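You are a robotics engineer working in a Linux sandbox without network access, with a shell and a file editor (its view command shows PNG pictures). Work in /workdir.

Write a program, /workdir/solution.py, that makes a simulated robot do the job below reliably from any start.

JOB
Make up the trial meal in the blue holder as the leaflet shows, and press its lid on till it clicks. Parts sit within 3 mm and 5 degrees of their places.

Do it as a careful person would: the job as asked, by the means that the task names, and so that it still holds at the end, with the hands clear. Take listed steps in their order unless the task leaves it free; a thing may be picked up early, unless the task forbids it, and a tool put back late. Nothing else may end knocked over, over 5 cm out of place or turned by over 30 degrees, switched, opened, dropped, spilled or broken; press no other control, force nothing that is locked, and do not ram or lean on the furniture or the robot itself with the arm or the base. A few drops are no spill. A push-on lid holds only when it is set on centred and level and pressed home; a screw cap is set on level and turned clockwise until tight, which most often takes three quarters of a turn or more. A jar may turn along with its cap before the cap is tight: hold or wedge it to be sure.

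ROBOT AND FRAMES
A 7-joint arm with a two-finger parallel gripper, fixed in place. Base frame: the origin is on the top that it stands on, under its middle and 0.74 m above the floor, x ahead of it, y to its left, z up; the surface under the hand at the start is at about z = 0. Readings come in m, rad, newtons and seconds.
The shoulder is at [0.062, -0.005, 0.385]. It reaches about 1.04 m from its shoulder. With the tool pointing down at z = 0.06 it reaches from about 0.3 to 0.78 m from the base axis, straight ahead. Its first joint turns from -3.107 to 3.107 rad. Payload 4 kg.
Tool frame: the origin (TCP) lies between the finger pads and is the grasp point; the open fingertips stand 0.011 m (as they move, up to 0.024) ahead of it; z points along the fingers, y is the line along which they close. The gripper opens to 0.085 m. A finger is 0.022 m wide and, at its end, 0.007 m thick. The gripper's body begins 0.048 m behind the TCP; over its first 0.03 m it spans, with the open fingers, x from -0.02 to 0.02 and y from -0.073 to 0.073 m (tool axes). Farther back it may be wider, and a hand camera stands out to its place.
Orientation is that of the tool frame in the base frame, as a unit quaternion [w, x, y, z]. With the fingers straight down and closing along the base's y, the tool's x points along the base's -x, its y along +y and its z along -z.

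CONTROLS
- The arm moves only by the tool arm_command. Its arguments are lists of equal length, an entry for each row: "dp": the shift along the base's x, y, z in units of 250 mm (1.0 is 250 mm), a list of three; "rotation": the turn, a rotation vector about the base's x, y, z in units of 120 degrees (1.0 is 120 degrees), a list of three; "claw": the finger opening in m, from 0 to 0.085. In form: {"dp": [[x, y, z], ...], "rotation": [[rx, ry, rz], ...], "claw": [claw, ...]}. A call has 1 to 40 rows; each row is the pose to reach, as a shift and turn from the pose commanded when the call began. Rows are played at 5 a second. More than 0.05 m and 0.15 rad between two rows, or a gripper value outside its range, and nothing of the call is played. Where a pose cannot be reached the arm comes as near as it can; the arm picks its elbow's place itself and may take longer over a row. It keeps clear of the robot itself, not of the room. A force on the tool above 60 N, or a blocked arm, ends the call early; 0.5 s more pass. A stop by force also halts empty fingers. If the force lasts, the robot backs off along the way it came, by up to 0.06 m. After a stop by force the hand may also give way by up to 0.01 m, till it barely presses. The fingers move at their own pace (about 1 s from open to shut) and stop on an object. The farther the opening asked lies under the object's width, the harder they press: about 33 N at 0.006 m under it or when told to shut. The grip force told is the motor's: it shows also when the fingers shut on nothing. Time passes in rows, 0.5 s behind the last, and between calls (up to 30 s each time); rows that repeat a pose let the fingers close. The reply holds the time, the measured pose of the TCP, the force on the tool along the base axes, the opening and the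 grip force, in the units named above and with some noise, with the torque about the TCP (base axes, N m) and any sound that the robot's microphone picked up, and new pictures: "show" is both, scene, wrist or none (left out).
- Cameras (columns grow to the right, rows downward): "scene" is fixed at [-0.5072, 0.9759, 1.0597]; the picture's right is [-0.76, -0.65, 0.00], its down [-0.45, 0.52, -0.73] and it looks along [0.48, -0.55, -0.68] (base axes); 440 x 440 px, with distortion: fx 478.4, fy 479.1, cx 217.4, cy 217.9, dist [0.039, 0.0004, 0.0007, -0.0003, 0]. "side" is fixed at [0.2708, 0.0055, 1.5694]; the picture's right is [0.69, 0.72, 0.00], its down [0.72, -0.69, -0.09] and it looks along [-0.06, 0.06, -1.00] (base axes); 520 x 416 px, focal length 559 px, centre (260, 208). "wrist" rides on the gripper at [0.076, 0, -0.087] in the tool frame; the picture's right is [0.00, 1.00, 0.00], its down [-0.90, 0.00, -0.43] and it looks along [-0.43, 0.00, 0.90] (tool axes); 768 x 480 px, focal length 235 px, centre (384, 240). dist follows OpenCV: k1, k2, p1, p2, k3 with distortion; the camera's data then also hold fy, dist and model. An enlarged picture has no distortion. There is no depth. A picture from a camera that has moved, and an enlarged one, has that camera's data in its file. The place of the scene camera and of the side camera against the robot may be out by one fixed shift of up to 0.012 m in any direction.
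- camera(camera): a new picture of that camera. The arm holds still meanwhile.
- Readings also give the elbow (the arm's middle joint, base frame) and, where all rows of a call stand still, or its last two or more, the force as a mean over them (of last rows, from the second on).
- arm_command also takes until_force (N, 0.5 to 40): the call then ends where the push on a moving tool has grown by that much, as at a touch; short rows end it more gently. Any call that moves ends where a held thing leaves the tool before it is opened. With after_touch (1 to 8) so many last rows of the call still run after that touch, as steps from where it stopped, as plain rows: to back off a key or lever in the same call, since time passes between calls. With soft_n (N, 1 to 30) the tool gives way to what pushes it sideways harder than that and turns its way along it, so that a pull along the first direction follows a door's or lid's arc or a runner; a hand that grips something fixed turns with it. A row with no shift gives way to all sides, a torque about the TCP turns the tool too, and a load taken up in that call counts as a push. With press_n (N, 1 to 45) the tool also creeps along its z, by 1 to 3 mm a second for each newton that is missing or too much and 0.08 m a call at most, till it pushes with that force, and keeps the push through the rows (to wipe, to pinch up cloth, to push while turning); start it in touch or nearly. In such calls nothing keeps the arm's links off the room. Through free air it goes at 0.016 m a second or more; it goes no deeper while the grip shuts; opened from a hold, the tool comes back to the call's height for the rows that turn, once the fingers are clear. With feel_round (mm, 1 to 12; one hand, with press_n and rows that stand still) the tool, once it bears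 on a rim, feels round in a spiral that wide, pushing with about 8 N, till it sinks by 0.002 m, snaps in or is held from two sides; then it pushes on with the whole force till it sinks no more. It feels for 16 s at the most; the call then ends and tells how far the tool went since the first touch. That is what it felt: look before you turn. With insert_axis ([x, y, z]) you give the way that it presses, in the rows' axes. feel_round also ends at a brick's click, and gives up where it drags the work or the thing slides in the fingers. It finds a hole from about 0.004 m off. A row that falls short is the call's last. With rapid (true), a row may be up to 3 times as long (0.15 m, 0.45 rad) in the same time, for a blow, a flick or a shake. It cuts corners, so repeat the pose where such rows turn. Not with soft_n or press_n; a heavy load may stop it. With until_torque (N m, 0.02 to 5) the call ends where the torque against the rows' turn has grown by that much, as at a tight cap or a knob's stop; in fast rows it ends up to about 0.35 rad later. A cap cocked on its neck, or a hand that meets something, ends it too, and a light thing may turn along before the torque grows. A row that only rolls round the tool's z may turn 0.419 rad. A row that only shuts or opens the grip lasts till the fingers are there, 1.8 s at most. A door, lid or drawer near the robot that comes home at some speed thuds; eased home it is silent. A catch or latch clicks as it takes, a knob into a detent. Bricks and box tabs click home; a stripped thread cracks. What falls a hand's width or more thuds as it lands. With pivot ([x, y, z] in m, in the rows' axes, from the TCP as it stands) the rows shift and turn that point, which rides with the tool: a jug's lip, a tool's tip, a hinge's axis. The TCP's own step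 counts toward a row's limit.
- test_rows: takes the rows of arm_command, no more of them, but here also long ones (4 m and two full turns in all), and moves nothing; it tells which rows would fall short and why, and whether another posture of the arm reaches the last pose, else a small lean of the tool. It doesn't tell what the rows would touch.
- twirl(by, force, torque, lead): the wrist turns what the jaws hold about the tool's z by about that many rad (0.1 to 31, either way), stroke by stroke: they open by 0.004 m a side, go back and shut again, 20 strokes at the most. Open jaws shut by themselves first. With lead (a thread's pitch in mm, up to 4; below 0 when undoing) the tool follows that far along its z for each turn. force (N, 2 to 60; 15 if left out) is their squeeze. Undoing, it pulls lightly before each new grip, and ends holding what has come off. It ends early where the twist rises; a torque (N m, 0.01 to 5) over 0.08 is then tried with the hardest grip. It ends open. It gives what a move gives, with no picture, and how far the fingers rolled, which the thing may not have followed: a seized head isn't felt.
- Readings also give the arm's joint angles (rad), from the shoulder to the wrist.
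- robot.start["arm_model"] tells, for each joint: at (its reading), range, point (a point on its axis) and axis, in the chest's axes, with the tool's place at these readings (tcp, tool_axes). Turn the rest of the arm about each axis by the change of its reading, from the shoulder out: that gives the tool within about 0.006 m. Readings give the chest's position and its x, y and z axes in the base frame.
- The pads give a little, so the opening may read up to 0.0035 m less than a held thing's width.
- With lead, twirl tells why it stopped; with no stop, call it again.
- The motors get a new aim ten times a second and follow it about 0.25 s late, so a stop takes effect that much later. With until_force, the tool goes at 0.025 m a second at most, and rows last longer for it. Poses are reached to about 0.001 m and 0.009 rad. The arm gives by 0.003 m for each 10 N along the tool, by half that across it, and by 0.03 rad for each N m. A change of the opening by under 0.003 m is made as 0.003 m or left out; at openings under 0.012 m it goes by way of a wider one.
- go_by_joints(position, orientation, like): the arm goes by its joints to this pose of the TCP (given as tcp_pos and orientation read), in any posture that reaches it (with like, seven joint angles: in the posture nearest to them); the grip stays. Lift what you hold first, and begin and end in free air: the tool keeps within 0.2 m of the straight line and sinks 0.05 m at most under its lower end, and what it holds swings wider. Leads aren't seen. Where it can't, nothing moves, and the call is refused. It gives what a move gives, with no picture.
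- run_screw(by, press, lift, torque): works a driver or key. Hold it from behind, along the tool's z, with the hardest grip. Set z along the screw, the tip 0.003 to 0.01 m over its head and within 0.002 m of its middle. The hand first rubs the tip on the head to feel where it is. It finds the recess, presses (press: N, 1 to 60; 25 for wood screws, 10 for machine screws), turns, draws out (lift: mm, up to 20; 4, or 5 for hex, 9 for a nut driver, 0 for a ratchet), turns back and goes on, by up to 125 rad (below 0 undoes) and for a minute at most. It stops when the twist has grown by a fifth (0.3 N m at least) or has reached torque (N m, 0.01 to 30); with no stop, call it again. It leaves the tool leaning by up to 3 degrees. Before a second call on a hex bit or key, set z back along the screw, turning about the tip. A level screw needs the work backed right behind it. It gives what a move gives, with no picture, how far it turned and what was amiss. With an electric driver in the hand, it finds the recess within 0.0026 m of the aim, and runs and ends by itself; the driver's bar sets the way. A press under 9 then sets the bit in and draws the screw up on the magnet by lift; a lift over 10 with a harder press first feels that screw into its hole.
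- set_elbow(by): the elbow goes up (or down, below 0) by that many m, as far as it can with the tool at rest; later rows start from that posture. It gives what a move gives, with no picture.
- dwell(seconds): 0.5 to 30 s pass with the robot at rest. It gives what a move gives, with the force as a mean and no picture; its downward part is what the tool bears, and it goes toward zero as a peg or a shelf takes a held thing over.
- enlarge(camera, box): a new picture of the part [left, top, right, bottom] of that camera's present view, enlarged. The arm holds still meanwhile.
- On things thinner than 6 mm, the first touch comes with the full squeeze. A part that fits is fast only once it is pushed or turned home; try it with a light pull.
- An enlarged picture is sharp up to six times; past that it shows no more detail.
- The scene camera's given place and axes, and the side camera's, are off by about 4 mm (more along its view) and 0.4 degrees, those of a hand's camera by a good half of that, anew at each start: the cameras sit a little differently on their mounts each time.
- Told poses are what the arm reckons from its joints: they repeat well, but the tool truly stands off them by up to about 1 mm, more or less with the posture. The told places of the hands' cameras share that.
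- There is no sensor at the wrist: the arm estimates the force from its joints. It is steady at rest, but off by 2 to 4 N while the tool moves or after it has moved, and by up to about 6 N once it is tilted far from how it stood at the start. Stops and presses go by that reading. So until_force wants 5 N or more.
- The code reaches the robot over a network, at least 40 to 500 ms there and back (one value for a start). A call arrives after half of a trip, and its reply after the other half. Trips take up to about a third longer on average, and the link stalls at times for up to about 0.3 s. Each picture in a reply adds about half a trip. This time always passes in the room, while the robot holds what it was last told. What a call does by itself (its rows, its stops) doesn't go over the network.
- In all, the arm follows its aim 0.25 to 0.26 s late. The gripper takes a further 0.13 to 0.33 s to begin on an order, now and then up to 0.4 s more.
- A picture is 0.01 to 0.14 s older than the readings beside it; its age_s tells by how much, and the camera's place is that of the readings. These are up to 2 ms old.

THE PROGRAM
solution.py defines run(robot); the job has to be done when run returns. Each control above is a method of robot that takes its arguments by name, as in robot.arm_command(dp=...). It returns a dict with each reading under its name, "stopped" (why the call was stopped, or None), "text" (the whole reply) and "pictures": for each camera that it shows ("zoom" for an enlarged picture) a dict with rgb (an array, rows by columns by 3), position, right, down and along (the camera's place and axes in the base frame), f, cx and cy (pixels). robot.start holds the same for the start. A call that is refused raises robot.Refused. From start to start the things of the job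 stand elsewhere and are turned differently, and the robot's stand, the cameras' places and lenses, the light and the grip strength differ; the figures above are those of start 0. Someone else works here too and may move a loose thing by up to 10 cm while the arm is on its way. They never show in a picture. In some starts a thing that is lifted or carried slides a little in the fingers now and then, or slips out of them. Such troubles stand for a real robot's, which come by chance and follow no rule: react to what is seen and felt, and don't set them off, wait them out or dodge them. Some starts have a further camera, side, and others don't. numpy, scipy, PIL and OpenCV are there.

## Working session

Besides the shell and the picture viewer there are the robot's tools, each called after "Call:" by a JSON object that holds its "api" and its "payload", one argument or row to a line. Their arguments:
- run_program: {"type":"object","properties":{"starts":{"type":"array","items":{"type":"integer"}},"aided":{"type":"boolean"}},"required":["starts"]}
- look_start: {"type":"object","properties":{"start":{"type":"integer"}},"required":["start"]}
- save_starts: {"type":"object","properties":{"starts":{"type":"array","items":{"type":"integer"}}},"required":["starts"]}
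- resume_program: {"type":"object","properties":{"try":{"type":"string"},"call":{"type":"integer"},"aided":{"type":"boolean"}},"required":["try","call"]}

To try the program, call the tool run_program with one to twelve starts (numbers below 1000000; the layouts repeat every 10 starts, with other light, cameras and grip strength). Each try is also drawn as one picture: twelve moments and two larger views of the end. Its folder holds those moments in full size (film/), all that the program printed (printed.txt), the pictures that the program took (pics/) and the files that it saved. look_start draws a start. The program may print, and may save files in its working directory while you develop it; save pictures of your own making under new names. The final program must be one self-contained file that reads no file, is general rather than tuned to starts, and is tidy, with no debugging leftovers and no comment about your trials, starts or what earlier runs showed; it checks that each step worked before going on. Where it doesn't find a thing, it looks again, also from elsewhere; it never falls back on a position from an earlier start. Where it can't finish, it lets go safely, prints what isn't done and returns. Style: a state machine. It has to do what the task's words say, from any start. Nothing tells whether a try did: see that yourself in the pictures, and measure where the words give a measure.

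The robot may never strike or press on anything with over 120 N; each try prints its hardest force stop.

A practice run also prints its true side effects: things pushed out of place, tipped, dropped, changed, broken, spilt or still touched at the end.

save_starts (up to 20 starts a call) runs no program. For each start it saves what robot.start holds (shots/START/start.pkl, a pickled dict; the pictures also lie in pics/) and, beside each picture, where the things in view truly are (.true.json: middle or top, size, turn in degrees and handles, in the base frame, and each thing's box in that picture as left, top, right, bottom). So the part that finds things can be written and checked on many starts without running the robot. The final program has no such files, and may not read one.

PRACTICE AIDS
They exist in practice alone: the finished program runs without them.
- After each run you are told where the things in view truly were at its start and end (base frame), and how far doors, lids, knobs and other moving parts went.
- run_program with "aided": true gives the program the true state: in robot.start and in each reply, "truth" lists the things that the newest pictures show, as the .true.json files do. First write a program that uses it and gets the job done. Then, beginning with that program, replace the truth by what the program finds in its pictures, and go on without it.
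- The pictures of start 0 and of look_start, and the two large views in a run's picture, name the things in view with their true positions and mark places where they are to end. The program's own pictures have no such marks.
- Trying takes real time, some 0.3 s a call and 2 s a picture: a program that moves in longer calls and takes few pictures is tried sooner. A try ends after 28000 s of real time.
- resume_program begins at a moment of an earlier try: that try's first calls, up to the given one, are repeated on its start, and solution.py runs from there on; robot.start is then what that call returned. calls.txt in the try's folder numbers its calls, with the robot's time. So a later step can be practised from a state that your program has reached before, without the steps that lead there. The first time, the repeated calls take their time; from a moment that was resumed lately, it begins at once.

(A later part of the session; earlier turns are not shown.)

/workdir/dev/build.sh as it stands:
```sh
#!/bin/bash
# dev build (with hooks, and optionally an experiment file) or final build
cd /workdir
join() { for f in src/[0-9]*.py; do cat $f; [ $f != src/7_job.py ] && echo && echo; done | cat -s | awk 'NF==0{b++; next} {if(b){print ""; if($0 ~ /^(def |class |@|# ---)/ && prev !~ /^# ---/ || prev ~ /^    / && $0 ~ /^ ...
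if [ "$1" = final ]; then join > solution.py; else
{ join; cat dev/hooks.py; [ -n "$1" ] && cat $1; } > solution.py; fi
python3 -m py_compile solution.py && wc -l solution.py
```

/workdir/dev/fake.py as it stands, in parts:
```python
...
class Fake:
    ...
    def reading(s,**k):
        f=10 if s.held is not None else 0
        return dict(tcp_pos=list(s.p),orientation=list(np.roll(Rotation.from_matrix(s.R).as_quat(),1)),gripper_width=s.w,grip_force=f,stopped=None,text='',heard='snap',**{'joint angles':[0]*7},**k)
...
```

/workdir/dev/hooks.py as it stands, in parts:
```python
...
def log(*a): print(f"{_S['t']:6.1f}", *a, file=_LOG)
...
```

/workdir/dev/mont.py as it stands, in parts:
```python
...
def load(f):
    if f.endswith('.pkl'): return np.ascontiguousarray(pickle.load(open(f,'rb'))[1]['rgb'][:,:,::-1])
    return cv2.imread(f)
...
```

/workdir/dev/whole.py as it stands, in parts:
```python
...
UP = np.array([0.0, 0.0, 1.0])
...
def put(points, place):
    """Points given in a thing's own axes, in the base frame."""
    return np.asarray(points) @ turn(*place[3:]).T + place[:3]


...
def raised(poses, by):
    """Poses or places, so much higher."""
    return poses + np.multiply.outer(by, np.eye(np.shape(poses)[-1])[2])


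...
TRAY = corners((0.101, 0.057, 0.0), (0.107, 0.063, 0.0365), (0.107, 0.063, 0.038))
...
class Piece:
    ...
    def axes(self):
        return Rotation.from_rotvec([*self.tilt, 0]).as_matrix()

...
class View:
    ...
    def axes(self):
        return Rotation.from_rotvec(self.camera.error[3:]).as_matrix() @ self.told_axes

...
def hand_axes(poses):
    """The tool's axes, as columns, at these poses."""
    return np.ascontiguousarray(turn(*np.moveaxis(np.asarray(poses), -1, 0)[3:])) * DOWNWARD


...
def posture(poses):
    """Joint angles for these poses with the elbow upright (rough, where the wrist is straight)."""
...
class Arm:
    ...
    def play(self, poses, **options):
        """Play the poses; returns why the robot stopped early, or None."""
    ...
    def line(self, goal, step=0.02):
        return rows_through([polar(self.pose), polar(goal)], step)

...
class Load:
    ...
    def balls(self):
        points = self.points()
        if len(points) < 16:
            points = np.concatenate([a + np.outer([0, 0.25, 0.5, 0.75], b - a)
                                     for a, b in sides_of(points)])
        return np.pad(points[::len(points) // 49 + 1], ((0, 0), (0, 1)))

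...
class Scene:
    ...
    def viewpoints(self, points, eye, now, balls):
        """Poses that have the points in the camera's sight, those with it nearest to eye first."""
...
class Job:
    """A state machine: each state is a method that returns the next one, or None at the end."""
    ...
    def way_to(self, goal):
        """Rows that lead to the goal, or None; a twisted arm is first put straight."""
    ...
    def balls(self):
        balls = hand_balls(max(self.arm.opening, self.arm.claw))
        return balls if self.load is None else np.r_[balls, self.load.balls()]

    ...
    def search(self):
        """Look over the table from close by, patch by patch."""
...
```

```bash
cd /workdir; cat src/5_motion.py
```

```text
# ------------------------------------------------------------------------------------- motion

SHOULDER = np.array([0.06, 0.0, 0.385])
UPPER_ARM, FOREARM, HAND_LENGTH = 0.4208, 0.3143, 0.3095
OPEN = 0.085
DOWNWARD = np.array([1, -1, -1])    # takes level axes to those of a hand that points down
STAND = corners((0.11, 0.17, 0.07), (0.11, 0.17, 0.10)) + [0.01, 0.04, 0]
ROBOT = [Solid((0.01, 0.04, 0.085), (0.11, 0.17, 0.021), radius=0.006),     # plate of the stand
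         Solid((0.01, 0.0, 0.0), (0, 0, 0.07), radius=0.115),               # its pedestal
         Solid((0.06, 0.0, 0.2), (0, 0, 0.25), radius=0.07),                # the arm's foot
         Solid((-0.045, 0.175, 0.5), (0, 0, 0.4), radius=0.045)]            # the mast


class Trouble(Exception):
    """A step did not go as it should."""


def tip(width):
    """How far the fingertips stand ahead of the TCP at this opening."""
    return np.sqrt(0.05715 ** 2 - (width / 2 - 0.006) ** 2) - 0.03315


def hand_balls(width):
    """Balls (x, y, z, radius) in tool axes that stand for the hand at this opening."""
    pad, end = width / 2, tip(width)
    finger = [(x, pad + y, end - z, 0.0) for x in np.linspace(-0.011, 0.011, 7)
              for y, z in ((0, 0), (0.0065, 0), (0.0132, 0.010), (0.0132, 0.020))]
    side = finger + [(0, pad + 0.008, end - 0.028, 0.012), (0, pad + 0.020, end - 0.046, 0.016),
                     (0, pad / 2 + 0.036, -0.052, 0.020), (0, 0.050, -0.076, 0.022),
                     (0, 0.018, -0.068, 0.022), (0.045, 0.022, -0.157, 0.038)]
    middle = [(0, 0, -0.112, 0.042), (-0.030, 0, -0.102, 0.030), (0.082, 0, -0.092, 0.021),
              (0.066, 0, -0.120, 0.028), (0, 0, -0.17, 0.05), (0, 0, -0.23, 0.05),
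              (0, 0, -0.30, 0.058)]
    return np.array(side + [(x, -y, z, r) for x, y, z, r in side] + middle)


def hand_axes(poses):
    """The tool's axes, as columns, at these poses."""
    return np.ascontiguousarray(turn(*np.moveaxis(np.asarray(poses), -1, 0)[3:])) * DOWNWARD


def polar(poses):
    """Poses by bearing and distance from the arm's axis, with a roll against that for heading."""
    x, y, z, heading, *tilt = np.moveaxis(np.asarray(poses), -1, 0)
    bearing = np.arctan2(y, x - SHOULDER[0])
    return np.stack([bearing, np.hypot(y, x - SHOULDER[0]), z, wrap(heading - bearing), *tilt], -1)


def unpolar(states):
    bearing, distance, z, roll, *tilt = np.moveaxis(np.asarray(states), -1, 0)
    return np.stack([SHOULDER[0] + distance * np.cos(bearing), distance * np.sin(bearing), z,
                     bearing + roll, *tilt], -1)


def poses_with(tool_point, targets, headings, leans):
    """All poses, for the given headings and leans, that bring a tool point to a target."""
    targets = np.reshape(targets, (-1, 3))
    which, heading, lean = (a.ravel() for a in np.meshgrid(range(len(targets)), headings, leans))
    poses = np.c_[targets[which], heading, lean, 0 * lean]
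    poses[:, :3] -= hand_axes(poses) @ tool_point
    return poses


def posture(poses):
    """Joint angles for these poses with the elbow upright (rough, where the wrist is straight)."""
    axes = hand_axes(poses)
    x, y, z = np.moveaxis(poses[..., :3] - HAND_LENGTH * axes[..., 2] - SHOULDER, -1, 0)
    bearing, span = np.arctan2(y, x), np.sqrt(x * x + y * y + z * z)
    elbow = np.arccos(((span ** 2 - UPPER_ARM ** 2 - FOREARM ** 2)
                       / (2 * UPPER_ARM * FOREARM)).clip(-1, 1))
    shoulder = np.arccos(z / span) - np.arctan2(FOREARM * np.sin(elbow),
                                                UPPER_ARM + FOREARM * np.cos(elbow))

    def turned(a, b, angle):
        cos, sin = np.cos(angle)[..., None], np.sin(angle)[..., None]
        return cos * a + sin * b, cos * b - sin * a

    # The tool's axes as seen from each link in turn.
    outward, aside = turned(axes[..., 0, :], axes[..., 1, :], bearing)
    along, across = turned(axes[..., 2, :], outward, shoulder + elbow)
    twist = np.arctan(aside[..., 2] * across[..., 2] / (across[..., 2] ** 2 + 0.01))
    across, aside = turned(across, aside, twist)
    wrist = np.arctan2(across[..., 2], along[..., 2])
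    roll = np.arctan2(aside[..., 0], -aside[..., 1])
    return np.stack([bearing, shoulder, 0 * bearing, elbow, -twist, wrist, roll], -1)


def reachable(poses, spare=0.0, most_roll=2.8):
    """Whether the arm gets to these poses, with so many radians to spare at its joints."""
    _, _, _, elbow, _, wrist, roll = np.moveaxis(posture(poses), -1, 0)
    return ((elbow > 0.22 + 2 * spare) & (elbow < 2.51 - spare) & (np.abs(wrist) < 2.0 - spare)
            & (np.abs(roll) < most_roll - spare) & (np.abs(polar(poses)[..., 3]) < 2.8 - spare))


def liftable(poses, by):
    """Whether the arm gets to these poses, and straight up from them by so much."""
    return reachable(poses, 0.015) & reachable(raised(poses, by), 0.015)


def clearance(poses, balls, solids):
    """Least distance of the balls, riding with the tool, from the table and the solids."""
    points = poses[..., None, :3] + balls[:, :3] @ np.swapaxes(hand_axes(poses), -1, -2)
    gaps = points[..., 2] - balls[:, 3]
    lowest = gaps.reshape(-1, len(balls)).min(0, initial=np.inf)
    for solid in solids:
        low = lowest < solid.top + 0.02
        gaps[..., low] = np.minimum(gaps[..., low],
                                    solid.distance(points[..., low, :]) - balls[low, 3])
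    return gaps.min(-1)


def rows_through(stations, step=0.036):
    """Poses a row apart along polar stations, with a gentle start and stop."""
    stations = np.array(stations)
    legs = np.diff(stations, axis=0)
    sweep = legs[:, 0] * np.maximum(stations[1:, 1], stations[:-1, 1])
    shifts = np.linalg.norm([sweep, legs[:, 1], legs[:, 2]], axis=0) / step
    turns = np.hypot(legs[:, 0] + legs[:, 3], np.hypot(legs[:, 4], legs[:, 5]))
    turns = np.maximum(turns, np.abs(legs[:, 0])) / 0.125
    marks = np.r_[0, np.cumsum(np.maximum(shifts, turns) + 1e-6)]
    count = np.arange(1, np.ceil(marks[-1]) + 3)
    pace = np.minimum(np.minimum(count, count[::-1]) / 3 + 0.1, 1).cumsum()
    return unpolar(np.array([np.interp(pace / pace[-1] * marks[-1], marks, column)
                             for column in stations.T]).T)


def route(start, goal, balls, solids):
    """Rows of the shortest way found from start to goal that keeps the balls off the solids."""
    a, b = polar(start), polar(goal)
    needed = min(0.004, clearance(np.array([start, goal]), balls, solids).min() - 0.001)
    ways = [[a, b]] + [[a, a + swing, b + swing, b]
                       for swing in np.outer([-0.25, -0.12, 0.12, 0.25], np.eye(6)[0])]
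    for distance, rise in itertools.product((None, 0.3, 0.38, 0.48), (0, 0.05, 0.12, 0.22, 0.32)):
        def via(state, roll=None):
            return np.array([state[0], distance or state[1], max(state[2], min(a[2], b[2]) + rise),
                             state[3] if roll is None else roll, *state[4:]])

        ways += [[a, via(a), b], [a, via(b), b], [a, via((a + b) / 2), b], [a, via(a), via(b), b],
                 [a, via(a, b[3]), b], [a, via(b, a[3]), b], [a, via(a), via(b, a[3]), via(b), b],
                 [a, via(a), via(a, b[3]), via(b), b]]
    for way in sorted(ways, key=lambda way: len(rows_through(way, 0.02))
                      + 60 * max(state[2] for state in way) + len(way)):
        rows = rows_through(way, 0.015)
        if (reachable(rows, most_roll=3.0) | ~reachable(start)).all() \
                and clearance(rows, balls, solids).min() >= needed:
            return rows_through(way)
    return None


class Arm:
    """Plays poses as rows, and keeps track of the pose that is commanded."""

    def __init__(self, robot):
        self.robot, self.claw, self.reading = robot, OPEN, robot.start
        self.clicked = False    # whether a click has been heard since this was cleared
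        self.stiffness = 0.0    # of the jaws, as felt on the last firm thing between them
        self.take_measured()

    def take_measured(self):
        self.at, self.axes = self.tcp, rotation_of(self.reading)

    @property
    def tcp(self):
        return np.array(self.reading["tcp_pos"])

    @property
    def pose(self):
        return np.r_[self.at, angles_of(self.axes * DOWNWARD)]

    @property
    def measured(self):
        return np.r_[self.tcp, self.pose[3:]]

    @property
    def opening(self):
        return self.reading["gripper_width"]

    @property
    def holds(self):
        return self.reading["grip_force"] > 1.0 and self.opening > 0.002

    def play(self, poses, **options):
        """Play the poses; returns why the robot stopped early, or None."""
        poses = np.array(poses)
        while len(poses):
            axes = hand_axes(poses[:40])
            turns = Rotation.from_matrix(axes @ self.axes.T).as_rotvec()
            count = np.r_[np.linalg.norm(turns, axis=1) > 2.8, True].argmax()
            self.reading = self.robot.arm_command(
                dp=((poses[:count, :3] - self.at) / 0.25).tolist(),
                rotation=(turns[:count] / np.radians(120)).tolist(),
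                claw=[float(self.claw)] * count, **options)
            self.at, self.axes, poses = poses[count - 1, :3], axes[count - 1], poses[count:]
            heard = str(self.reading.get("heard"))
            self.clicked |= "snap" in heard or "click" in heard
            if self.reading["stopped"] or "out of reach" in self.reading["text"]:
                self.take_measured()
                return self.reading["stopped"] or "out of reach"
        return None

    def follow(self, rows, exact=False):
        """Play rows through free air, and make sure that the hand has got to the last."""
        goal = rows[-1]
        for _ in range(3):
            stopped = self.play(list(rows) + [goal])
            if stopped:
                raise Trouble(stopped)
            turned = Rotation.from_matrix(rotation_of(self.reading) @ self.axes.T).magnitude()
            miss = max(np.linalg.norm(self.tcp - self.at), turned / 15)
            if miss < (0.0006 if exact else 0.002):
                return
            self.play([goal])
            self.take_measured()
            rows = self.line(goal)
        if miss > 0.003:
            raise Trouble("the hand does not get to its pose")

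    def line(self, goal, step=0.02):
        return rows_through([polar(self.pose), polar(goal)], step)

    def rise(self, by):
        self.follow(self.line(raised(self.pose, by)))

    def touch(self, goal, force=6.0, step=0.005):
        """Go to the goal slowly; returns whether the hand met something on the way."""
        start = self.pose
        count = int(np.linalg.norm(goal[:3] - start[:3]) / step) + 1
        change = np.r_[goal[:3] - start[:3], wrap(goal[3:] - start[3:])]
        stopped = self.play([start + change * k / count for k in range(1, count + 1)],
                            until_force=force)
        if stopped and "left the tool" in stopped:
            raise Trouble(stopped)
        return bool(stopped)

    def grip(self, width):
        """Drive the fingers to this opening; returns the one at which they come to rest."""
        self.claw = width
        for _ in range(3):
            stopped = self.play([self.pose] * 3)
            if not stopped and (self.holds or abs(self.opening - width) < 0.002):
                break
        return self.opening

    def pinch(self, food, width):
        """Shut the fingers on a piece of food of this width, as lightly as is safe.

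        Stiff jaws sink further into soft food, and are asked for a little less: once they are
        near the opening asked, they drive on to it with all their force.
        """
        sinking = np.interp(self.stiffness, (3800, 4800), (0, 0.001)) * (food is not MEATBALL)
        self.grip(width - food.squeeze - sinking)
        if not self.holds:
            self.grip(self.claw - 0.0032)
        elif food is MEATBALL:
            self.stiffness = self.reading["grip_force"] / max(self.opening - self.claw, 0.003)

    def straighten(self, pose):
        """Go to a pose close by, and get there with the elbow upright and the wrist untwisted."""
        quaternion = np.roll(Rotation.from_matrix(hand_axes(pose)).as_quat(), 1)
        try:
            self.reading = self.robot.go_by_joints(position=pose[:3].tolist(),
                                                   orientation=quaternion.tolist(),
                                                   like=posture(pose).tolist())
        except self.robot.Refused:
            return
        self.take_measured()
```

```bash
cd /workdir; grep -c "near the robot" runs/0[3-5]*/printed.txt | grep -v ":0"; grep -h "no free way" runs/0[3-5]*/printed.txt | sort | uniq -c; grep -n -A14 " holder \[" runs/059_start105/log.txt | grep -v "#" | cut -c1-420 | tail -32; grep -n "STATE\|TROUBLE" runs/059_start105/log.txt | sed -n '/survey/,$p' | head -12 | cut -c1-150
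```

```text
runs/057_start144/printed.txt:1
runs/059_start68/printed.txt:1
      1 place_food: there is no free way for the hand
      1 put_aside: there is no free way for the hand
41:  88.6  holder [0.3818 0.0424 0.     3.934 ] err [ 0.0001 -0.0029 -0.001  -0.0019  0.0001  0.003 ] leaflet [ 0.4928 -0.1716  0.      3.735 ] tray [0.4944 0.2351 0.     2.3902] lid [ 0.2627 -0.1683  0.      5.4699] mats [(array([-0.313 , -0.0765,  0.    ]), array([0.068, 0.069, 0.011])), (array([0.6842, 0.2743, 0.    ]), array([0.065, 0.125, 0.011]))]
42-  88.6     gravy pellet [ 0.0692 -0.2497  0.    ] 0.146 err [-0.8 -2.7] z 0.01 tilt 0 yaw -65.0
43-  88.6     gravy pellet [ 0.0908 -0.3061  0.    ] 0.128 err [-1.2 -2.1] z 0.01 tilt 0 yaw 136.0
44-  88.6     meatball [0.6629 0.032  0.    ] 0.123 err [-2.1 -0. ] z 0.0 tilt 0 yaw 150.0
45-  88.6     meatball [0.4652 0.4938 0.    ] 0.122 err [-2.8 -7.2] z 0.0 tilt 0 yaw -179.0
46-  88.6     meatball [0.6509 0.4933 0.    ] 0.122 err [-5.1 -3.7] z 0.0 tilt 0 yaw 178.0
47-  88.6     meatball [0.7344 0.4356 0.    ] 0.116 err [-3.6 -1.4] z 0.0 tilt 0 yaw -96.0
48-  88.6     meatball [0.7665 0.1441 0.    ] 0.114 err [-5.5 -3.9] z -0.01 tilt 105 yaw 38.0
49-  88.6     pea portion [-0.0565 -0.2312  0.    ] 0.108 err [-2.5 -6.2] z 0.0 tilt 0 yaw 72.0
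50-  88.6     gravy pellet [0.7587 0.2395 0.    ] 0.101 err [688.7 486.5] z 0.01 tilt 0 yaw -65.0
51-  88.6     pea portion [ 0.4114 -0.1519  0.    ] 0.094 err [ 0.4 -2.9] z 0.0 tilt 0 yaw -42.0
52-  88.6     pea portion [ 0.3142 -0.4     0.    ] 0.09 err [-0.8 -1. ] z 0.0 tilt 0 yaw 86.0
53-  88.6     meatball [ 0.1147 -0.4421  0.    ] 0.077 err [-550.3 -474.1] z 0.0 tilt 0 yaw 150.0
54-  88.6     rice portion [ 0.1166 -0.2052  0.    ] 0.033 err [ 4.6 -2.2] z 0.01 tilt 0 yaw -42.0
55-  88.6     rice portion [0.4576 0.3293 0.    ] 0.012 err [345.6 532.3] z 0.01 tilt 0 yaw -42.0
--
509: 849.0  holder [0.3818 0.0424 0.     3.934 ] err [ 0.0001 -0.0029 -0.001  -0.0019  0.0001  0.003 ] leaflet [ 0.4928 -0.1716  0.      3.735 ] tray [0.3805 0.0426 0.008  3.9344] lid [ 0.2627 -0.1683  0.      5.4699] mats [(array([-0.3139, -0.0774,  0.    ]), array([0.066, 0.069, 0.011])), (array([0.6842, 0.2743, 0.    ]), array([0.065, 0.125, 0.011]))]
510- 849.0     pea portion [-0.0565 -0.2312  0.    ] 0.108 err [-2.5 -6.2] z 0.0 tilt 0 yaw 72.0
511- 849.0     pea portion [ 0.4114 -0.1519  0.    ] 0.093 err [ 0.4 -2.9] z 0.0 tilt 0 yaw -42.0
512- 849.0     pea portion [ 0.3142 -0.4     0.    ] 0.09 err [-0.8 -1. ] z 0.0 tilt 0 yaw 86.0
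513- 849.0     rice portion [ 0.2544 -0.4429  0.    ] 0.031 err [10.4  5.1] z 0.0 tilt 0 yaw 53.0
514- 849.0  cpu 6.4
515- 849.0 STATE inspect 
518- 859.6  tray [ 0.7 -1. ] -0.0 err [-0.4 -0.4] z 0.008 tilt 0 yaw -135.0
519- 859.6  inside 10 m0[-0.2, -0.3] m1[-0.8, 0.4] m2[-0.2, -0.2] m3[0.2, -0.1] m4[-0.9, -0.4] m5[0.0, -0.8] g0[0.8, -0.1] g1[0.0, -0.7] g2[0.0, -0.5] r0[0.2, 0.6]
520- 859.6 STATE fetch_food ('rice portion', array([ 0.2544, -0.4429,  0.    ]))
483: 799.1 STATE survey 
515: 849.0 STATE inspect 
520: 859.6 STATE fetch_food ('rice portion', array([ 0.2544, -0.4429,  0.    ]))
531: 885.1 STATE place_food ('rice portion', array([ 0.2438, -0.4483,  0.    ]))
539: 896.7 STATE inspect ('rice portion', array([ 0.2438, -0.4483,  0.    ]))
544: 899.1 STATE fetch_food ('pea portion', array([-0.0565, -0.2312,  0.    ]))
556: 925.5 STATE place_food ('pea portion', array([-0.0549, -0.2258,  0.    ]))
564: 938.4 STATE inspect ('pea portion', array([-0.0549, -0.2258,  0.    ]))
569: 941.7 STATE nudge ('pea portion', array([ 0.3111, -0.002 ,  0.012 ]))
579: 962.5 STATE inspect ('pea portion', array([ 0.3111, -0.002 ,  0.012 ]))
584: 966.1 STATE fetch_food ('pea portion', array([ 0.4114, -0.1519,  0.    ]))
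595: 987.8 STATE place_food ('pea portion', array([ 0.4112, -0.1494,  0.    ]))
```

```bash
cd /workdir; grep -n -B6 -A3 "near the robot" runs/057_start144/log.txt | cut -c1-230 | head -24; grep -h "blocked" runs/0[2-5]*/printed.txt | sed 's/row [0-9]*//' | sort | uniq -c; cat > dev/mast.py <<'E'
import re,glob,numpy as np
from scipy.spatial.transform import Rotation as R
rows=[]
for f in glob.glob('/workdir/runs/0[3-5]*/log.txt'):
    for l in open(f):
        m=re.search(r'#(\d+) arm .*?\[([-\d., e]+)\] w .* q \[([^\]]+)\](.*)',l)
        if m:
            q=np.array(eval(m[3])); p=eval(m[2])
            e=np.array([0.06+0.42*np.sin(q[1])*np.cos(-q[0]*-1),0.42*np.sin(q[1])*np.sin(q[0]),0.385+0.42*np.cos(q[1])])
            rows.append((np.hypot(e[0]+0.045,e[1]-0.175),f.split('/')[3],m[1],np.round(e,2).tolist(),q.tolist(),p,m[4][:50]))
rows.sort(key=lambda r:r[0])
print(len(rows))
for r in rows[:22]: print(round(r[0],3),*r[1:])
E
python3 dev/mast.py
```

```text
570- 846.9   #396 PIC p0396_place_food
571- 846.9    slide -0.1
572- 849.7   #397 arm 10 {'until_force': 6.0} [0.2092, 0.2104, 0.0464] w 0.0269 7.5 F [-0.7, 0.3, 0.9] q [0.69, 0.86, -0.06, 2.38, -1.42, 0.13, 0.43]   
573- 851.3   #398 arm 3  [0.2091, 0.2105, 0.0466] w 0.0333 0.1 F [-0.8, 0.4, 1.0] q [0.69, 0.86, -0.06, 2.38, -1.42, 0.13, 0.43]   
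574- 853.0   #399 arm 6  [0.2095, 0.2105, 0.0931] w 0.0333 0.1 F [-0.3, 0.2, -0.3] q [0.9, 0.7, 0.22, 2.4, -1.07, 0.37, 0.08]   
575- 853.0 STATE inspect ('gravy pellet', array([ 0.2105, -0.2886,  0.01  ]))
576: 854.8   #400 arm 9  [0.1856, 0.1775, 0.195] w 0.0333 0.0 F [-0.1, -0.7, 0.8] q [1.33, 0.28, 0.62, 2.5, -0.51, 0.53, -0.39] stopped in row 6: the arm was blocked (arm near the robot's body); the  
577: 854.8 TROUBLE inspect stopped in row 6: the arm was blocked (arm near the robot's body); the commanded pose is now the measured one
578- 854.8  tray [-0.5  0.1] 0.0 err [ 1.  -0.7] z 0.008 tilt 0 yaw -90.0
579- 854.8  inside 7 m0[0.7, -0.6] m1[-0.6, -0.4] m2[0.5, 1.4] m3[-0.6, -0.2] m4[0.2, 0.6] m5[0.7, -0.9] g0[20.0, 0.0]
580- 854.8 STATE recover ('gravy pellet', array([ 0.2105, -0.2886,  0.01  ]))
      2 inspect: stopped in : the arm was blocked (arm near the robot's body); the commanded pose is now the measured one
33912
0.057 038_start112 451 [-0.03, 0.23, 0.73] [1.93, 0.62, 1.26, 2.45, 2.16, -0.74, -3.05] (0.1885, 0.2258, 0.1773)    REACH
0.057 038_start112 452 [-0.03, 0.23, 0.73] [1.93, 0.62, 1.26, 2.45, 2.16, -0.74, -3.05] (0.1887, 0.2259, 0.1772)    REACH
0.058 036_start104 118 [-0.01, 0.22, 0.74] [1.87, 0.58, 1.31, 2.24, -0.62, 0.9, -1.72] (0.2402, 0.2174, 0.2238)    
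0.071 059_start110 225 [-0.06, 0.24, 0.71] [2.01, 0.7, 0.45, 2.11, -0.68, 0.46, 0.53] (0.0129, 0.3748, 0.1122)    
0.074 057_start144 288 [-0.02, 0.24, 0.72] [1.89, 0.66, 0.25, 2.38, -0.64, 0.24, 0.79] (0.027, 0.2693, 0.0972)    
0.074 031_start53 220 [0.01, 0.23, 0.73] [1.8, 0.59, 0.17, 2.41, -0.56, 0.17, -1.09] (0.0336, 0.2795, 0.1131)    
0.074 057_start144 212 [0.01, 0.22, 0.74] [1.79, 0.58, 0.4, 2.48, -0.85, 0.28, 0.97] (0.0795, 0.2387, 0.1202)    
0.075 039_start124 352 [-0.07, 0.25, 0.7] [2.04, 0.72, 0.45, 2.06, -0.63, 0.5, 0.45] (0.0014, 0.3872, 0.1129)    
0.077 045_start144 212 [-0.04, 0.25, 0.71] [1.95, 0.7, 0.33, 2.07, -0.5, 0.45, 0.35] (0.0051, 0.3833, 0.1124)    
0.077 036_start104 155 [-0.02, 0.25, 0.72] [1.87, 0.66, 0.29, 2.27, -0.37, 0.35, -2.32] (0.0495, 0.2956, 0.1055)    
0.077 057_start144 283 [-0.03, 0.25, 0.71] [1.9, 0.68, 0.27, 2.38, -0.76, 0.23, 0.9] (0.0274, 0.2688, 0.0919)    
0.078 054_start134 197 [-0.04, 0.25, 0.71] [1.94, 0.7, 0.31, 2.06, -0.46, 0.45, 0.3] (0.0025, 0.3868, 0.1128)    
0.078 059_start68 166 [-0.02, 0.25, 0.71] [1.88, 0.67, 0.17, 2.21, -0.06, 0.35, -2.21] (0.0233, 0.3209, 0.105)    
0.078 057_start144 251 [0.02, 0.22, 0.74] [1.76, 0.57, 0.09, 2.37, -0.17, 0.26, 0.32] (0.0267, 0.2679, 0.1203)    
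0.08 054_start142 220 [0.01, 0.23, 0.73] [1.78, 0.6, 0.1, 2.37, -0.3, 0.19, 0.17] (0.02, 0.2869, 0.1128)    
0.08 031_start53 348 [0.01, 0.23, 0.73] [1.78, 0.6, 0.16, 2.41, -0.57, 0.18, -1.07] (0.0342, 0.2797, 0.1128)    
0.08 045_start134 238 [-0.03, 0.25, 0.71] [1.9, 0.69, 0.25, 2.05, -0.39, 0.44, 0.22] (0.0001, 0.3866, 0.1122)    
0.082 037_start114 281 [-0.02, 0.25, 0.71] [1.89, 0.69, 0.24, 2.05, -0.35, 0.44, 0.18] (0.0022, 0.3852, 0.1129)    
0.082 057_start152 244 [0.01, 0.23, 0.73] [1.77, 0.6, 0.09, 2.38, -0.29, 0.17, 0.16] (0.0204, 0.2867, 0.1135)    
0.082 039_start112 243 [0.01, 0.23, 0.73] [1.77, 0.6, 0.09, 2.37, -0.29, 0.18, 0.16] (0.0204, 0.2872, 0.1129)    
0.082 044_start132 202 [0.01, 0.23, 0.73] [1.77, 0.6, 0.07, 2.38, -0.2, 0.17, 0.06] (0.0174, 0.2869, 0.1126)    
0.082 039_start118 187 [-0.01, 0.25, 0.72] [1.84, 0.66, 0.11, 2.22, 0.04, 0.33, -2.32] (0.0219, 0.3195, 0.1054)    
```

```bash
cd /workdir; cat >> dev/mast.py <<'E'
print()
rows.sort(key=lambda r:-r[4][3])
for r in rows[:16]: print(*r[1:3],*r[4:])
print()
sel=[r for r in rows if r[4][3]>2.42 and r[4][0]>1.1 and r[4][1]<0.4]
for r in sorted(sel,key=lambda r:-r[4][0])[:14]: print(*r[1:3],*r[4:])
E
python3 dev/mast.py | tail -32; sed -n 176,190p src/6_plan.py; grep -n -A3 "STATE inspect" runs/059_start68/log.txt | grep arm | cut -c1-160 | awk 'NR%3==0' | head -12
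```

```text
039_start113 461 [0.67, 0.66, -0.08, 2.53, -0.72, -0.07, 0.24] (0.2413, 0.162, 0.0942)    
039_start113 462 [0.67, 0.66, -0.07, 2.53, -0.72, -0.06, 0.25] (0.2418, 0.1619, 0.0938)    
037_start115 312 [-0.56, 0.88, -0.8, 2.53, 1.91, 0.56, -1.39] (0.3263, 0.0168, 0.0911)    
037_start115 313 [-0.56, 0.88, -0.8, 2.53, 1.91, 0.56, -1.39] (0.3264, 0.0165, 0.0911)    
039_start113 463 [0.8, 0.55, 0.11, 2.52, -0.71, 0.09, 0.24] (0.2416, 0.1621, 0.1208)    
039_start120 82 [1.3, 0.7, 0.41, 2.51, -1.66, 0.26, 0.69] (0.1984, 0.212, 0.091)    
039_start120 83 [1.3, 0.7, 0.41, 2.51, -1.66, 0.26, 0.69] (0.1986, 0.2121, 0.0909)    
037_start115 314 [-0.57, 0.73, -0.79, 2.51, 1.66, 0.44, -1.16] (0.3265, 0.0164, 0.12)    
057_start144 400 [1.33, 0.28, 0.62, 2.5, -0.51, 0.53, -0.39] (0.1856, 0.1775, 0.195)  stopped in row 6: the arm was blocked (arm near t
039_start120 84 [1.38, 0.59, 0.52, 2.5, -1.21, 0.29, 0.26] (0.1981, 0.2118, 0.1202)    
037_start110 87 [1.01, 0.57, 0.37, 2.5, -1.11, 0.22, 0.4] (0.2452, 0.1704, 0.1195)    
039_start124 374 [0.95, 0.66, 0.12, 2.5, -0.59, 0.06, 1.08] (0.2218, 0.1713, 0.0934)    
045_start144 643 [1.06, 0.76, 0.55, 2.5, -0.79, 0.26, 1.5] (0.2434, 0.0763, 0.0949)    
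045_start144 647 [1.05, 0.76, 0.55, 2.5, -0.81, 0.26, 1.52] (0.2432, 0.0757, 0.0931)    
039_start118 696 [1.05, 0.76, 0.53, 2.5, -0.76, 0.24, 1.46] (0.2406, 0.076, 0.0944)    
038_start118 356 [0.93, 0.66, 0.11, 2.5, -0.81, 0.05, 1.31] (0.2211, 0.1722, 0.0939)    

056_start150 480 [2.02, -0.46, 1.75, 2.44, 0.63, 0.8, -0.76] (0.2733, 0.002, 0.228)    
039_start118 331 [1.6, 0.38, 0.89, 2.45, -0.62, 0.53, -0.2] (0.2125, 0.1993, 0.1904)    
039_start118 333 [1.6, 0.38, 0.89, 2.45, -0.62, 0.53, -0.2] (0.2127, 0.1994, 0.1904)    
045_start134 134 [1.58, -0.15, 0.53, 2.44, 0.12, 0.84, -1.13] (0.164, 0.1502, 0.2812)    
044_start134 148 [1.52, 0.35, 0.75, 2.45, -0.51, 0.49, -0.33] (0.2128, 0.1992, 0.1908)    
044_start134 150 [1.52, 0.35, 0.75, 2.44, -0.51, 0.49, -0.33] (0.213, 0.1992, 0.1907)    
044_start134 290 [1.52, 0.35, 0.77, 2.44, -0.53, 0.5, -0.3] (0.2142, 0.1994, 0.1911)    
044_start134 292 [1.52, 0.35, 0.77, 2.44, -0.53, 0.5, -0.3] (0.2141, 0.1994, 0.191)    
039_start124 572 [1.52, 0.35, 0.77, 2.44, -0.53, 0.5, -0.3] (0.213, 0.1994, 0.1908)    
039_start124 570 [1.51, 0.35, 0.77, 2.45, -0.54, 0.5, -0.3] (0.2129, 0.1994, 0.1907)    
044_start134 103 [1.5, 0.35, 0.76, 2.45, -0.52, 0.49, -0.31] (0.2133, 0.1983, 0.1907)    
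044_start134 604 [1.5, 0.35, 0.74, 2.45, -0.5, 0.48, -0.35] (0.2126, 0.1979, 0.1905)    
044_start134 602 [1.5, 0.34, 0.74, 2.45, -0.5, 0.48, -0.35] (0.2125, 0.198, 0.1906)    
044_start134 105 [1.5, 0.35, 0.75, 2.44, -0.52, 0.5, -0.31] (0.2135, 0.1983, 0.1904)    
        for k in np.argsort(cost)[:400]:
            sight = np.linspace(points.mean(0), eyes[k], 12)[2:]
            if min(screen.distance(sight).min() for screen in screens) > 0.012 \
                    and clearance(poses[k], balls, solids) > 0.015:
                yield poses[k]

    def release(self, piece, load, spot, drops=DROPS):
        """The best pose at which to let a piece go over a spot, and what speaks against it."""
        feet = spot + np.outer(drops - load.body[:, 2].min(), UP)
        poses = poses_with(load.foot, feet, self.holder[3] + HEADINGS, [load.lean])
        lowest, poses = poses[:, 2].min(), poses[liftable(poses, 0.04)]
        if len(poses) == 0:
            return None, np.inf
        room = clearance(poses, hand_balls(2 * piece.food.radius + LET_GO), self.near(spot, piece))
        cost = (piece.food.bounce * (poses[:, 2] - lowest) + strain(poses)
185- 273.9   #122 arm 16  [0.3179, 0.1497, 0.231] w 0.0336 0.1 F [2.1, 2.2, -0.8] q [0.29, 0.28, -0.27, 2.22, 0.12, 0.65, 2.49]   
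268- 395.5   #183 arm 8  [0.1809, 0.172, 0.236] w 0.0333 0.0 F [0.0, 1.1, -2.6] q [0.2, 0.17, -0.75, 2.41, 0.1, 0.66, -1.02]   
340- 501.8   #238 arm 18  [0.3178, 0.1507, 0.2304] w 0.0 21.6 F [0.6, 0.1, -0.1] q [0.44, 0.27, -0.09, 2.23, 0.04, 0.65, 2.57]   
434- 644.0   #303 arm 24  [0.3165, 0.1505, 0.2316] w 0.042 0.1 F [1.0, 1.1, -0.3] q [0.4, 0.26, -0.14, 2.23, 0.05, 0.65, 2.57]   
514- 747.0   #354 arm 17  [0.3172, 0.1509, 0.2305] w 0.0333 0.0 F [3.0, -0.3, -0.3] q [0.19, 0.29, -0.4, 2.23, 0.18, 0.65, 2.42]   
590- 862.5   #408 arm 8  [0.1804, 0.1725, 0.2357] w 0.0333 0.1 F [1.8, -1.2, 1.1] q [1.43, 0.11, 0.61, 2.44, -0.18, 0.66, -0.68]   
665- 968.8   #463 arm 3  [0.316, 0.1509, 0.2307] w 0.0504 0.0 F [-0.1, 1.1, -0.5] q [-0.41, 0.76, -1.44, 2.21, 0.91, 1.04, 1.58]   
734-1075.8   #515 arm 24  [0.3131, 0.1466, 0.2245] w 0.0 23.0 F [0.9, -0.3, 1.6] q [0.61, 0.26, 0.1, 2.27, -0.04, 0.6, 2.51]   
785-1146.4   #553 arm 18  [0.3171, 0.1512, 0.2311] w 0.0344 0.1 F [0.2, -0.9, 0.4] q [-0.2, 0.42, -0.93, 2.21, 0.51, 0.74, 2.06]   
838-1227.0   #594 arm 24  [0.3178, 0.1517, 0.2309] w 0.0 21.2 F [1.9, 1.3, -0.6] q [0.46, 0.26, -0.09, 2.23, 0.04, 0.64, 2.57]   
897-1315.8   #636 arm 18  [0.3167, 0.1519, 0.2313] w 0.0347 0.0 F [-0.1, 0.9, 0.4] q [-0.17, 0.4, -0.89, 2.21, 0.47, 0.73, 2.1]   
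```

```bash
cd /workdir; sed -n 322,327p runs/059_start68/calls.txt | cut -c1-400; cat dev/explib.py | head -40; python3 - <<'E'
import pickle
d=pickle.load(open('/workdir/shots/8/start.pkl','rb')); print(d.keys()); import json; print(json.dumps(d['arm_model'])[:1800])
E
```

```text
322 681.0 s arm_command
323 682.6 s arm_command
324 684.5 s arm_command
325 686.8 s arm_command
326 688.1 s arm_command
327 690.7 s go_by_joints
import numpy as np, cv2, pickle
from scipy.spatial.transform import Rotation as Rot
def quat2R(q): return Rot.from_quat([q[1],q[2],q[3],q[0]]).as_matrix()
def down(yaw, tilt=0.0):
    # camera side points to -(cos yaw, sin yaw); tilt>0 swings the fingers forward
    return Rot.from_euler('z',yaw).as_matrix() @ Rot.from_euler('y',-tilt).as_matrix() @ np.diag([-1.,1,-1])
class Arm:
    def __init__(s,robot):
        s.r=robot; s.last=robot.start; s.p=np.array(s.last['tcp_pos']); s.R=quat2R(s.last['orientation']); s.claw=0.085; s.log=[]
    def go(s,p=None,R=None,claw=None,step=0.04,rstep=0.13,hold=1,**kw):
        p=s.p if p is None else np.array(p,float); R=s.R if R is None else R
        if claw is not None: s.claw=claw
        while True:
            d=p-s.p; rv=Rot.from_matrix(R@s.R.T).as_rotvec()
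            n=int(max(1,np.ceil(np.linalg.norm(d)/step),np.ceil(np.linalg.norm(rv)/rstep)))
            m=min(n,40-hold)
            fr=[(i+1)/n for i in range(m)]+([1.0]*hold if m==n else [])
            o=s.r.arm_command(dp=[(d*f/0.25).tolist() for f in fr],rotation=[(rv*f/np.radians(120)).tolist() for f in fr],claw=[s.claw]*len(fr),**kw)
            s.last=o
            if o['stopped']:
                s.p=np.array(o['tcp_pos']); s.R=quat2R(o['orientation']); print('STOP',o['text']); return o
            s.p=s.p+d*fr[-1]; s.R=Rot.from_rotvec(rv*fr[-1]).as_matrix()@s.R
            if m==n: break
        err=np.array(o['tcp_pos'])-s.p
        print('at',np.round(s.p,4),'err mm',np.round(err*1000,1),'rot',np.round(np.degrees(Rot.from_matrix(quat2R(o['orientation'])@s.R.T).as_rotvec()),2),'q',o['joint angles'],'F',o['wrist_force'],'w',o['gripper_width'],o['grip_force'],'t',o['time_s'])
        return o
    def snap(s,name,cam='wrist',box=None):
        o=s.r.camera(camera=cam) if box is None else s.r.enlarge(camera=cam,box=box)
        p=list(o['pictures'].values())[0]
        s.log.append((name,p,{k:v for k,v in o.items() if k!='pictures'}))
        pickle.dump(s.log[-1],open(name+'.pkl','wb'))
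        return p
def project(c,P):
    d=np.atleast_2d(P)-c['position']; z=d@c['along']
    return np.stack([c['cx']+c['f']*(d@c['right'])/z,c['cy']+c['f']*(d@c['down'])/z],1)
def wcam(p,R):
    return dict(position=p+R@np.array([0.076,0,-0.087]),right=R@np.array([0,1.,0]),down=R@np.array([-0.9027,0,-0.4302]),along=R@np.array([-0.4302,0,0.9027]),f=235.2,cx=384.,cy=240.)
def zbox(c,ctr,r):
    ctr=np.array(ctr); r=np.array(r)*np.ones(3)
    P=np.array([ctr+r*np.array([i,j,k]) for i in(-1,1) for j in (-1,1) for k in (-1,1)])
dict_keys(['stopped', 'text', 'time_s', 'tcp_pos', 'orientation', 'wrist_force', 'wrist_torque', 'gripper_width', 'grip_force', 'joint angles', 'elbow', 'chest position', 'chest axes', 'pictures', 'arm_model'])
{"at": [0.93619, 0.42848, -0.15882, 1.64742, 0.0747, 1.07128, 2.02476], "range": [[-3.05433, 3.05433], [-2.19911, 2.19911], [-3.05433, 3.05433], [0.03491, 2.53073], [-3.05433, 3.05433], [-2.04204, 2.04204], [-3.05433, 3.05433]], "point": [[0.06, 0.0, -0.1283], [0.0643, -0.0032, 0.0], [0.1213, 0.0634, 0.1914], [0.1675, 0.1368, 0.3832], [0.2422, 0.3043, 0.2838], [0.2828, 0.3879, 0.2331], [0.2826, 0.3881, 0.0656]], "axis": [[0.0, 0.0, 1.0], [-0.8053, 0.5929, 0.0], [-0.2464, -0.3346, -0.9096], [-0.8804, 0.4696, 0.0657], [-0.3851, -0.789, 0.4788], [-0.8986, 0.4387, 0.0002], [0.0, -0.0004, 1.0]], "slides": [false, false, false, false, false, false, false], "tcp": [0.2826, 0.3881, -0.0764], "tool_axes": [[-1.0, 0.0003, 0.0], [0.0003, 1.0, 0.0004], [0.0, 0.0004, -1.0]]}
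```

View /workdir/runs/059_start68/film.png

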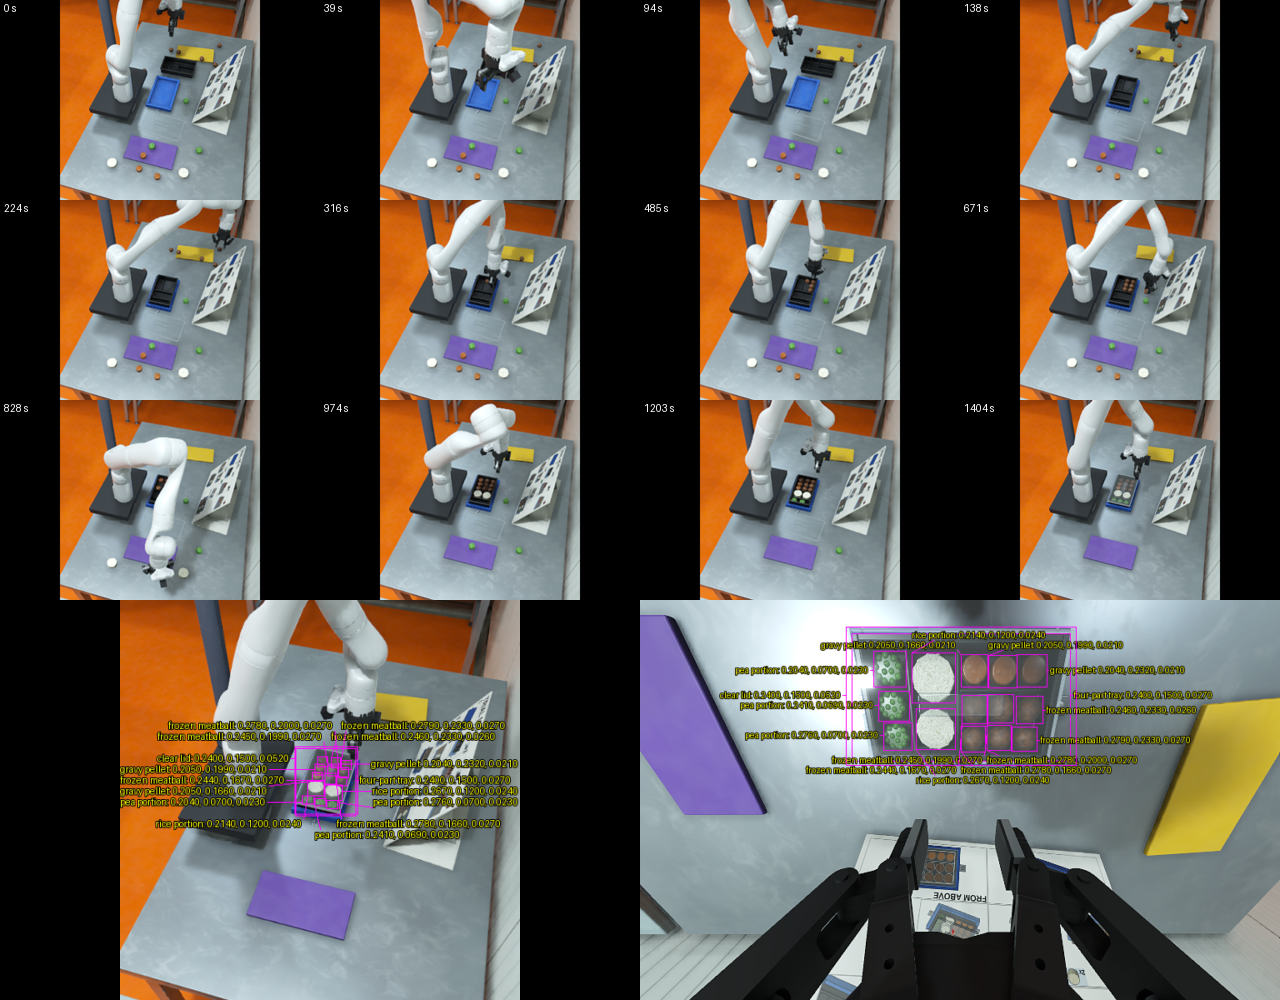

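```bash
cd /workdir; cat > dev/x_block.py <<'E'
def run(robot):
    job = Job(robot); arm = job.arm; sc = job.scene; arm.claw = 0.0335
    sc.holder = np.array([0.24, 0.15, 0, -np.pi / 2]); sc.tray = raised(sc.holder, 0.008); sc.leaflet = np.array([0.55, 0.15, 0, -np.pi / 2])
    start = arm.pose
    goal = next(sc.viewpoints(put(TRAY * [1.25, 1.4, 1], sc.tray), sc.tray[:3] + UP * 0.27, arm.pose, job.balls()))
    rows = job.way_to(goal)
    print(start, goal, len(rows)); print(np.round(posture(rows), 2))
    def args(rows):
        return dict(dp=((rows[:, :3] - arm.at) / 0.25).tolist(), rotation=(Rotation.from_matrix(hand_axes(rows) @ arm.axes.T).as_rotvec() / np.radians(120)).tolist(), claw=[0.0335] * len(rows))
    print(robot.test_rows(**args(rows))['text'])
    print(arm.play(list(rows) + [goal])); print(arm.reading['text'])
    for cam in ('scene', 'side'):
        try: cv2.imwrite(cam + '.png', robot.camera(camera=cam)['pictures'][cam]['rgb'][..., ::-1])
        except Exception as e: print(e)
    print(robot.dwell(seconds=1)['text'])
    rows = arm.line(goal, 0.004)
    for r in rows:
        s = arm.play([r]); print(s, arm.reading['tcp_pos'], arm.reading['joint angles'], arm.reading['elbow'], arm.reading['wrist_force'])
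E
dev/build.sh dev/x_block.py
```

```text
2194 solution.py
```

Call:
{"api": "resume_program", "payload": {
  "try": "059_start68",
  "call": 324,
  "aided": true
}}

```text
start 68: the program crashed; ended at 685 s after 0 calls; force stops 0; side effects: none; picture: runs/060_start68/film.png
truly, at the start (base frame, m): four-part tray middle [0.28, 0.376, 0.019], turned -179.0 degrees; frozen meatball middle [0.506, 0.662, 0.015], turned -156.0 degrees; frozen meatball middle [0.503, 0.465, 0.015], turned -142.0 degrees; frozen meatball middle [0.411, 0.486, 0.025], turned -13.0 degrees; frozen meatball middle [0.251, 0.509, 0.025], turned 50.0 degrees; frozen meatball middle [0.076, 0.288, 0.015], turned -37.0 degrees; frozen meatball middle [0.193, 0.528, 0.015], turned -118.0 degrees; gravy pellet middle [0.342, -0.349, 0.01], turned 150.0 degrees; gravy pellet middle [0.248, -0.335, 0.01], turned -173.0 degrees; gravy pellet middle [0.249, -0.27, 0.02], turned -14.0 degrees; rice portion middle [0.458, -0.302, 0.012], turned -170.0 degrees; rice portion middle [0.114, -0.345, 0.012], turned -52.0 degrees; pea portion middle [0.275, -0.21, 0.021], turned 53.0 degrees; pea portion middle [0.509, -0.164, 0.011], turned 55.0 degrees; pea portion middle [0.382, 0.126, 0.011], turned -133.0 degrees; clear lid middle [0.29, -0.067, 0.013], turned -4.0 degrees
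truly, at the end (base frame, m): four-part tray middle [0.24, 0.15, 0.027], turned -90.0 degrees; frozen meatball middle [0.243, 0.232, 0.026], turned 109.0 degrees; frozen meatball middle [0.279, 0.233, 0.027], turned 122.0 degrees; frozen meatball middle [0.278, 0.2, 0.027], turned 19.0 degrees; frozen meatball middle [0.245, 0.198, 0.027], turned 19.0 degrees; frozen meatball middle [0.279, 0.166, 0.027], turned -127.0 degrees; frozen meatball middle [0.244, 0.166, 0.027], turned -146.0 degrees; gravy pellet middle [0.342, -0.349, 0.01], turned 150.0 degrees; gravy pellet middle [0.248, -0.335, 0.01], turned -173.0 degrees; gravy pellet middle [0.205, 0.212, 0.022], turned 13.0 degrees; rice portion middle [0.458, -0.302, 0.012], turned -170.0 degrees; rice portion middle [0.114, -0.345, 0.012], turned -52.0 degrees; pea portion middle [0.275, -0.21, 0.021], turned 53.0 degrees; pea portion middle [0.509, -0.164, 0.011], turned 55.0 degrees; pea portion middle [0.382, 0.126, 0.011], turned -133.0 degrees; clear lid middle [0.29, -0.067, 0.013], turned -4.0 degrees
Traceback (most recent call last):
  File "solution.py", line 2178, in run
    job = Job(robot); arm = job.arm; sc = job.scene; arm.claw = 0.0335
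  File "solution.py", line 1469, in __init__
    self.robot, self.arm, self.camera = robot, Arm(robot), Camera(robot.start)
                                                           ~~~~~~^^^^^^^^^^^^^
  File "solution.py", line 266, in __init__
    told = np.array(start["pictures"]["wrist"]["position"])
                    ~~~~~~~~~~~~~~~~~^^^^^^^^^
KeyError: 'wrist'
```

```bash
cd /workdir; sed -i 's/^    job = Job(robot); arm/    Camera.__init__ = lambda s, st: None\n    job = Job(robot); arm/' dev/x_block.py; dev/build.sh dev/x_block.py
```

```text
2195 solution.py
```

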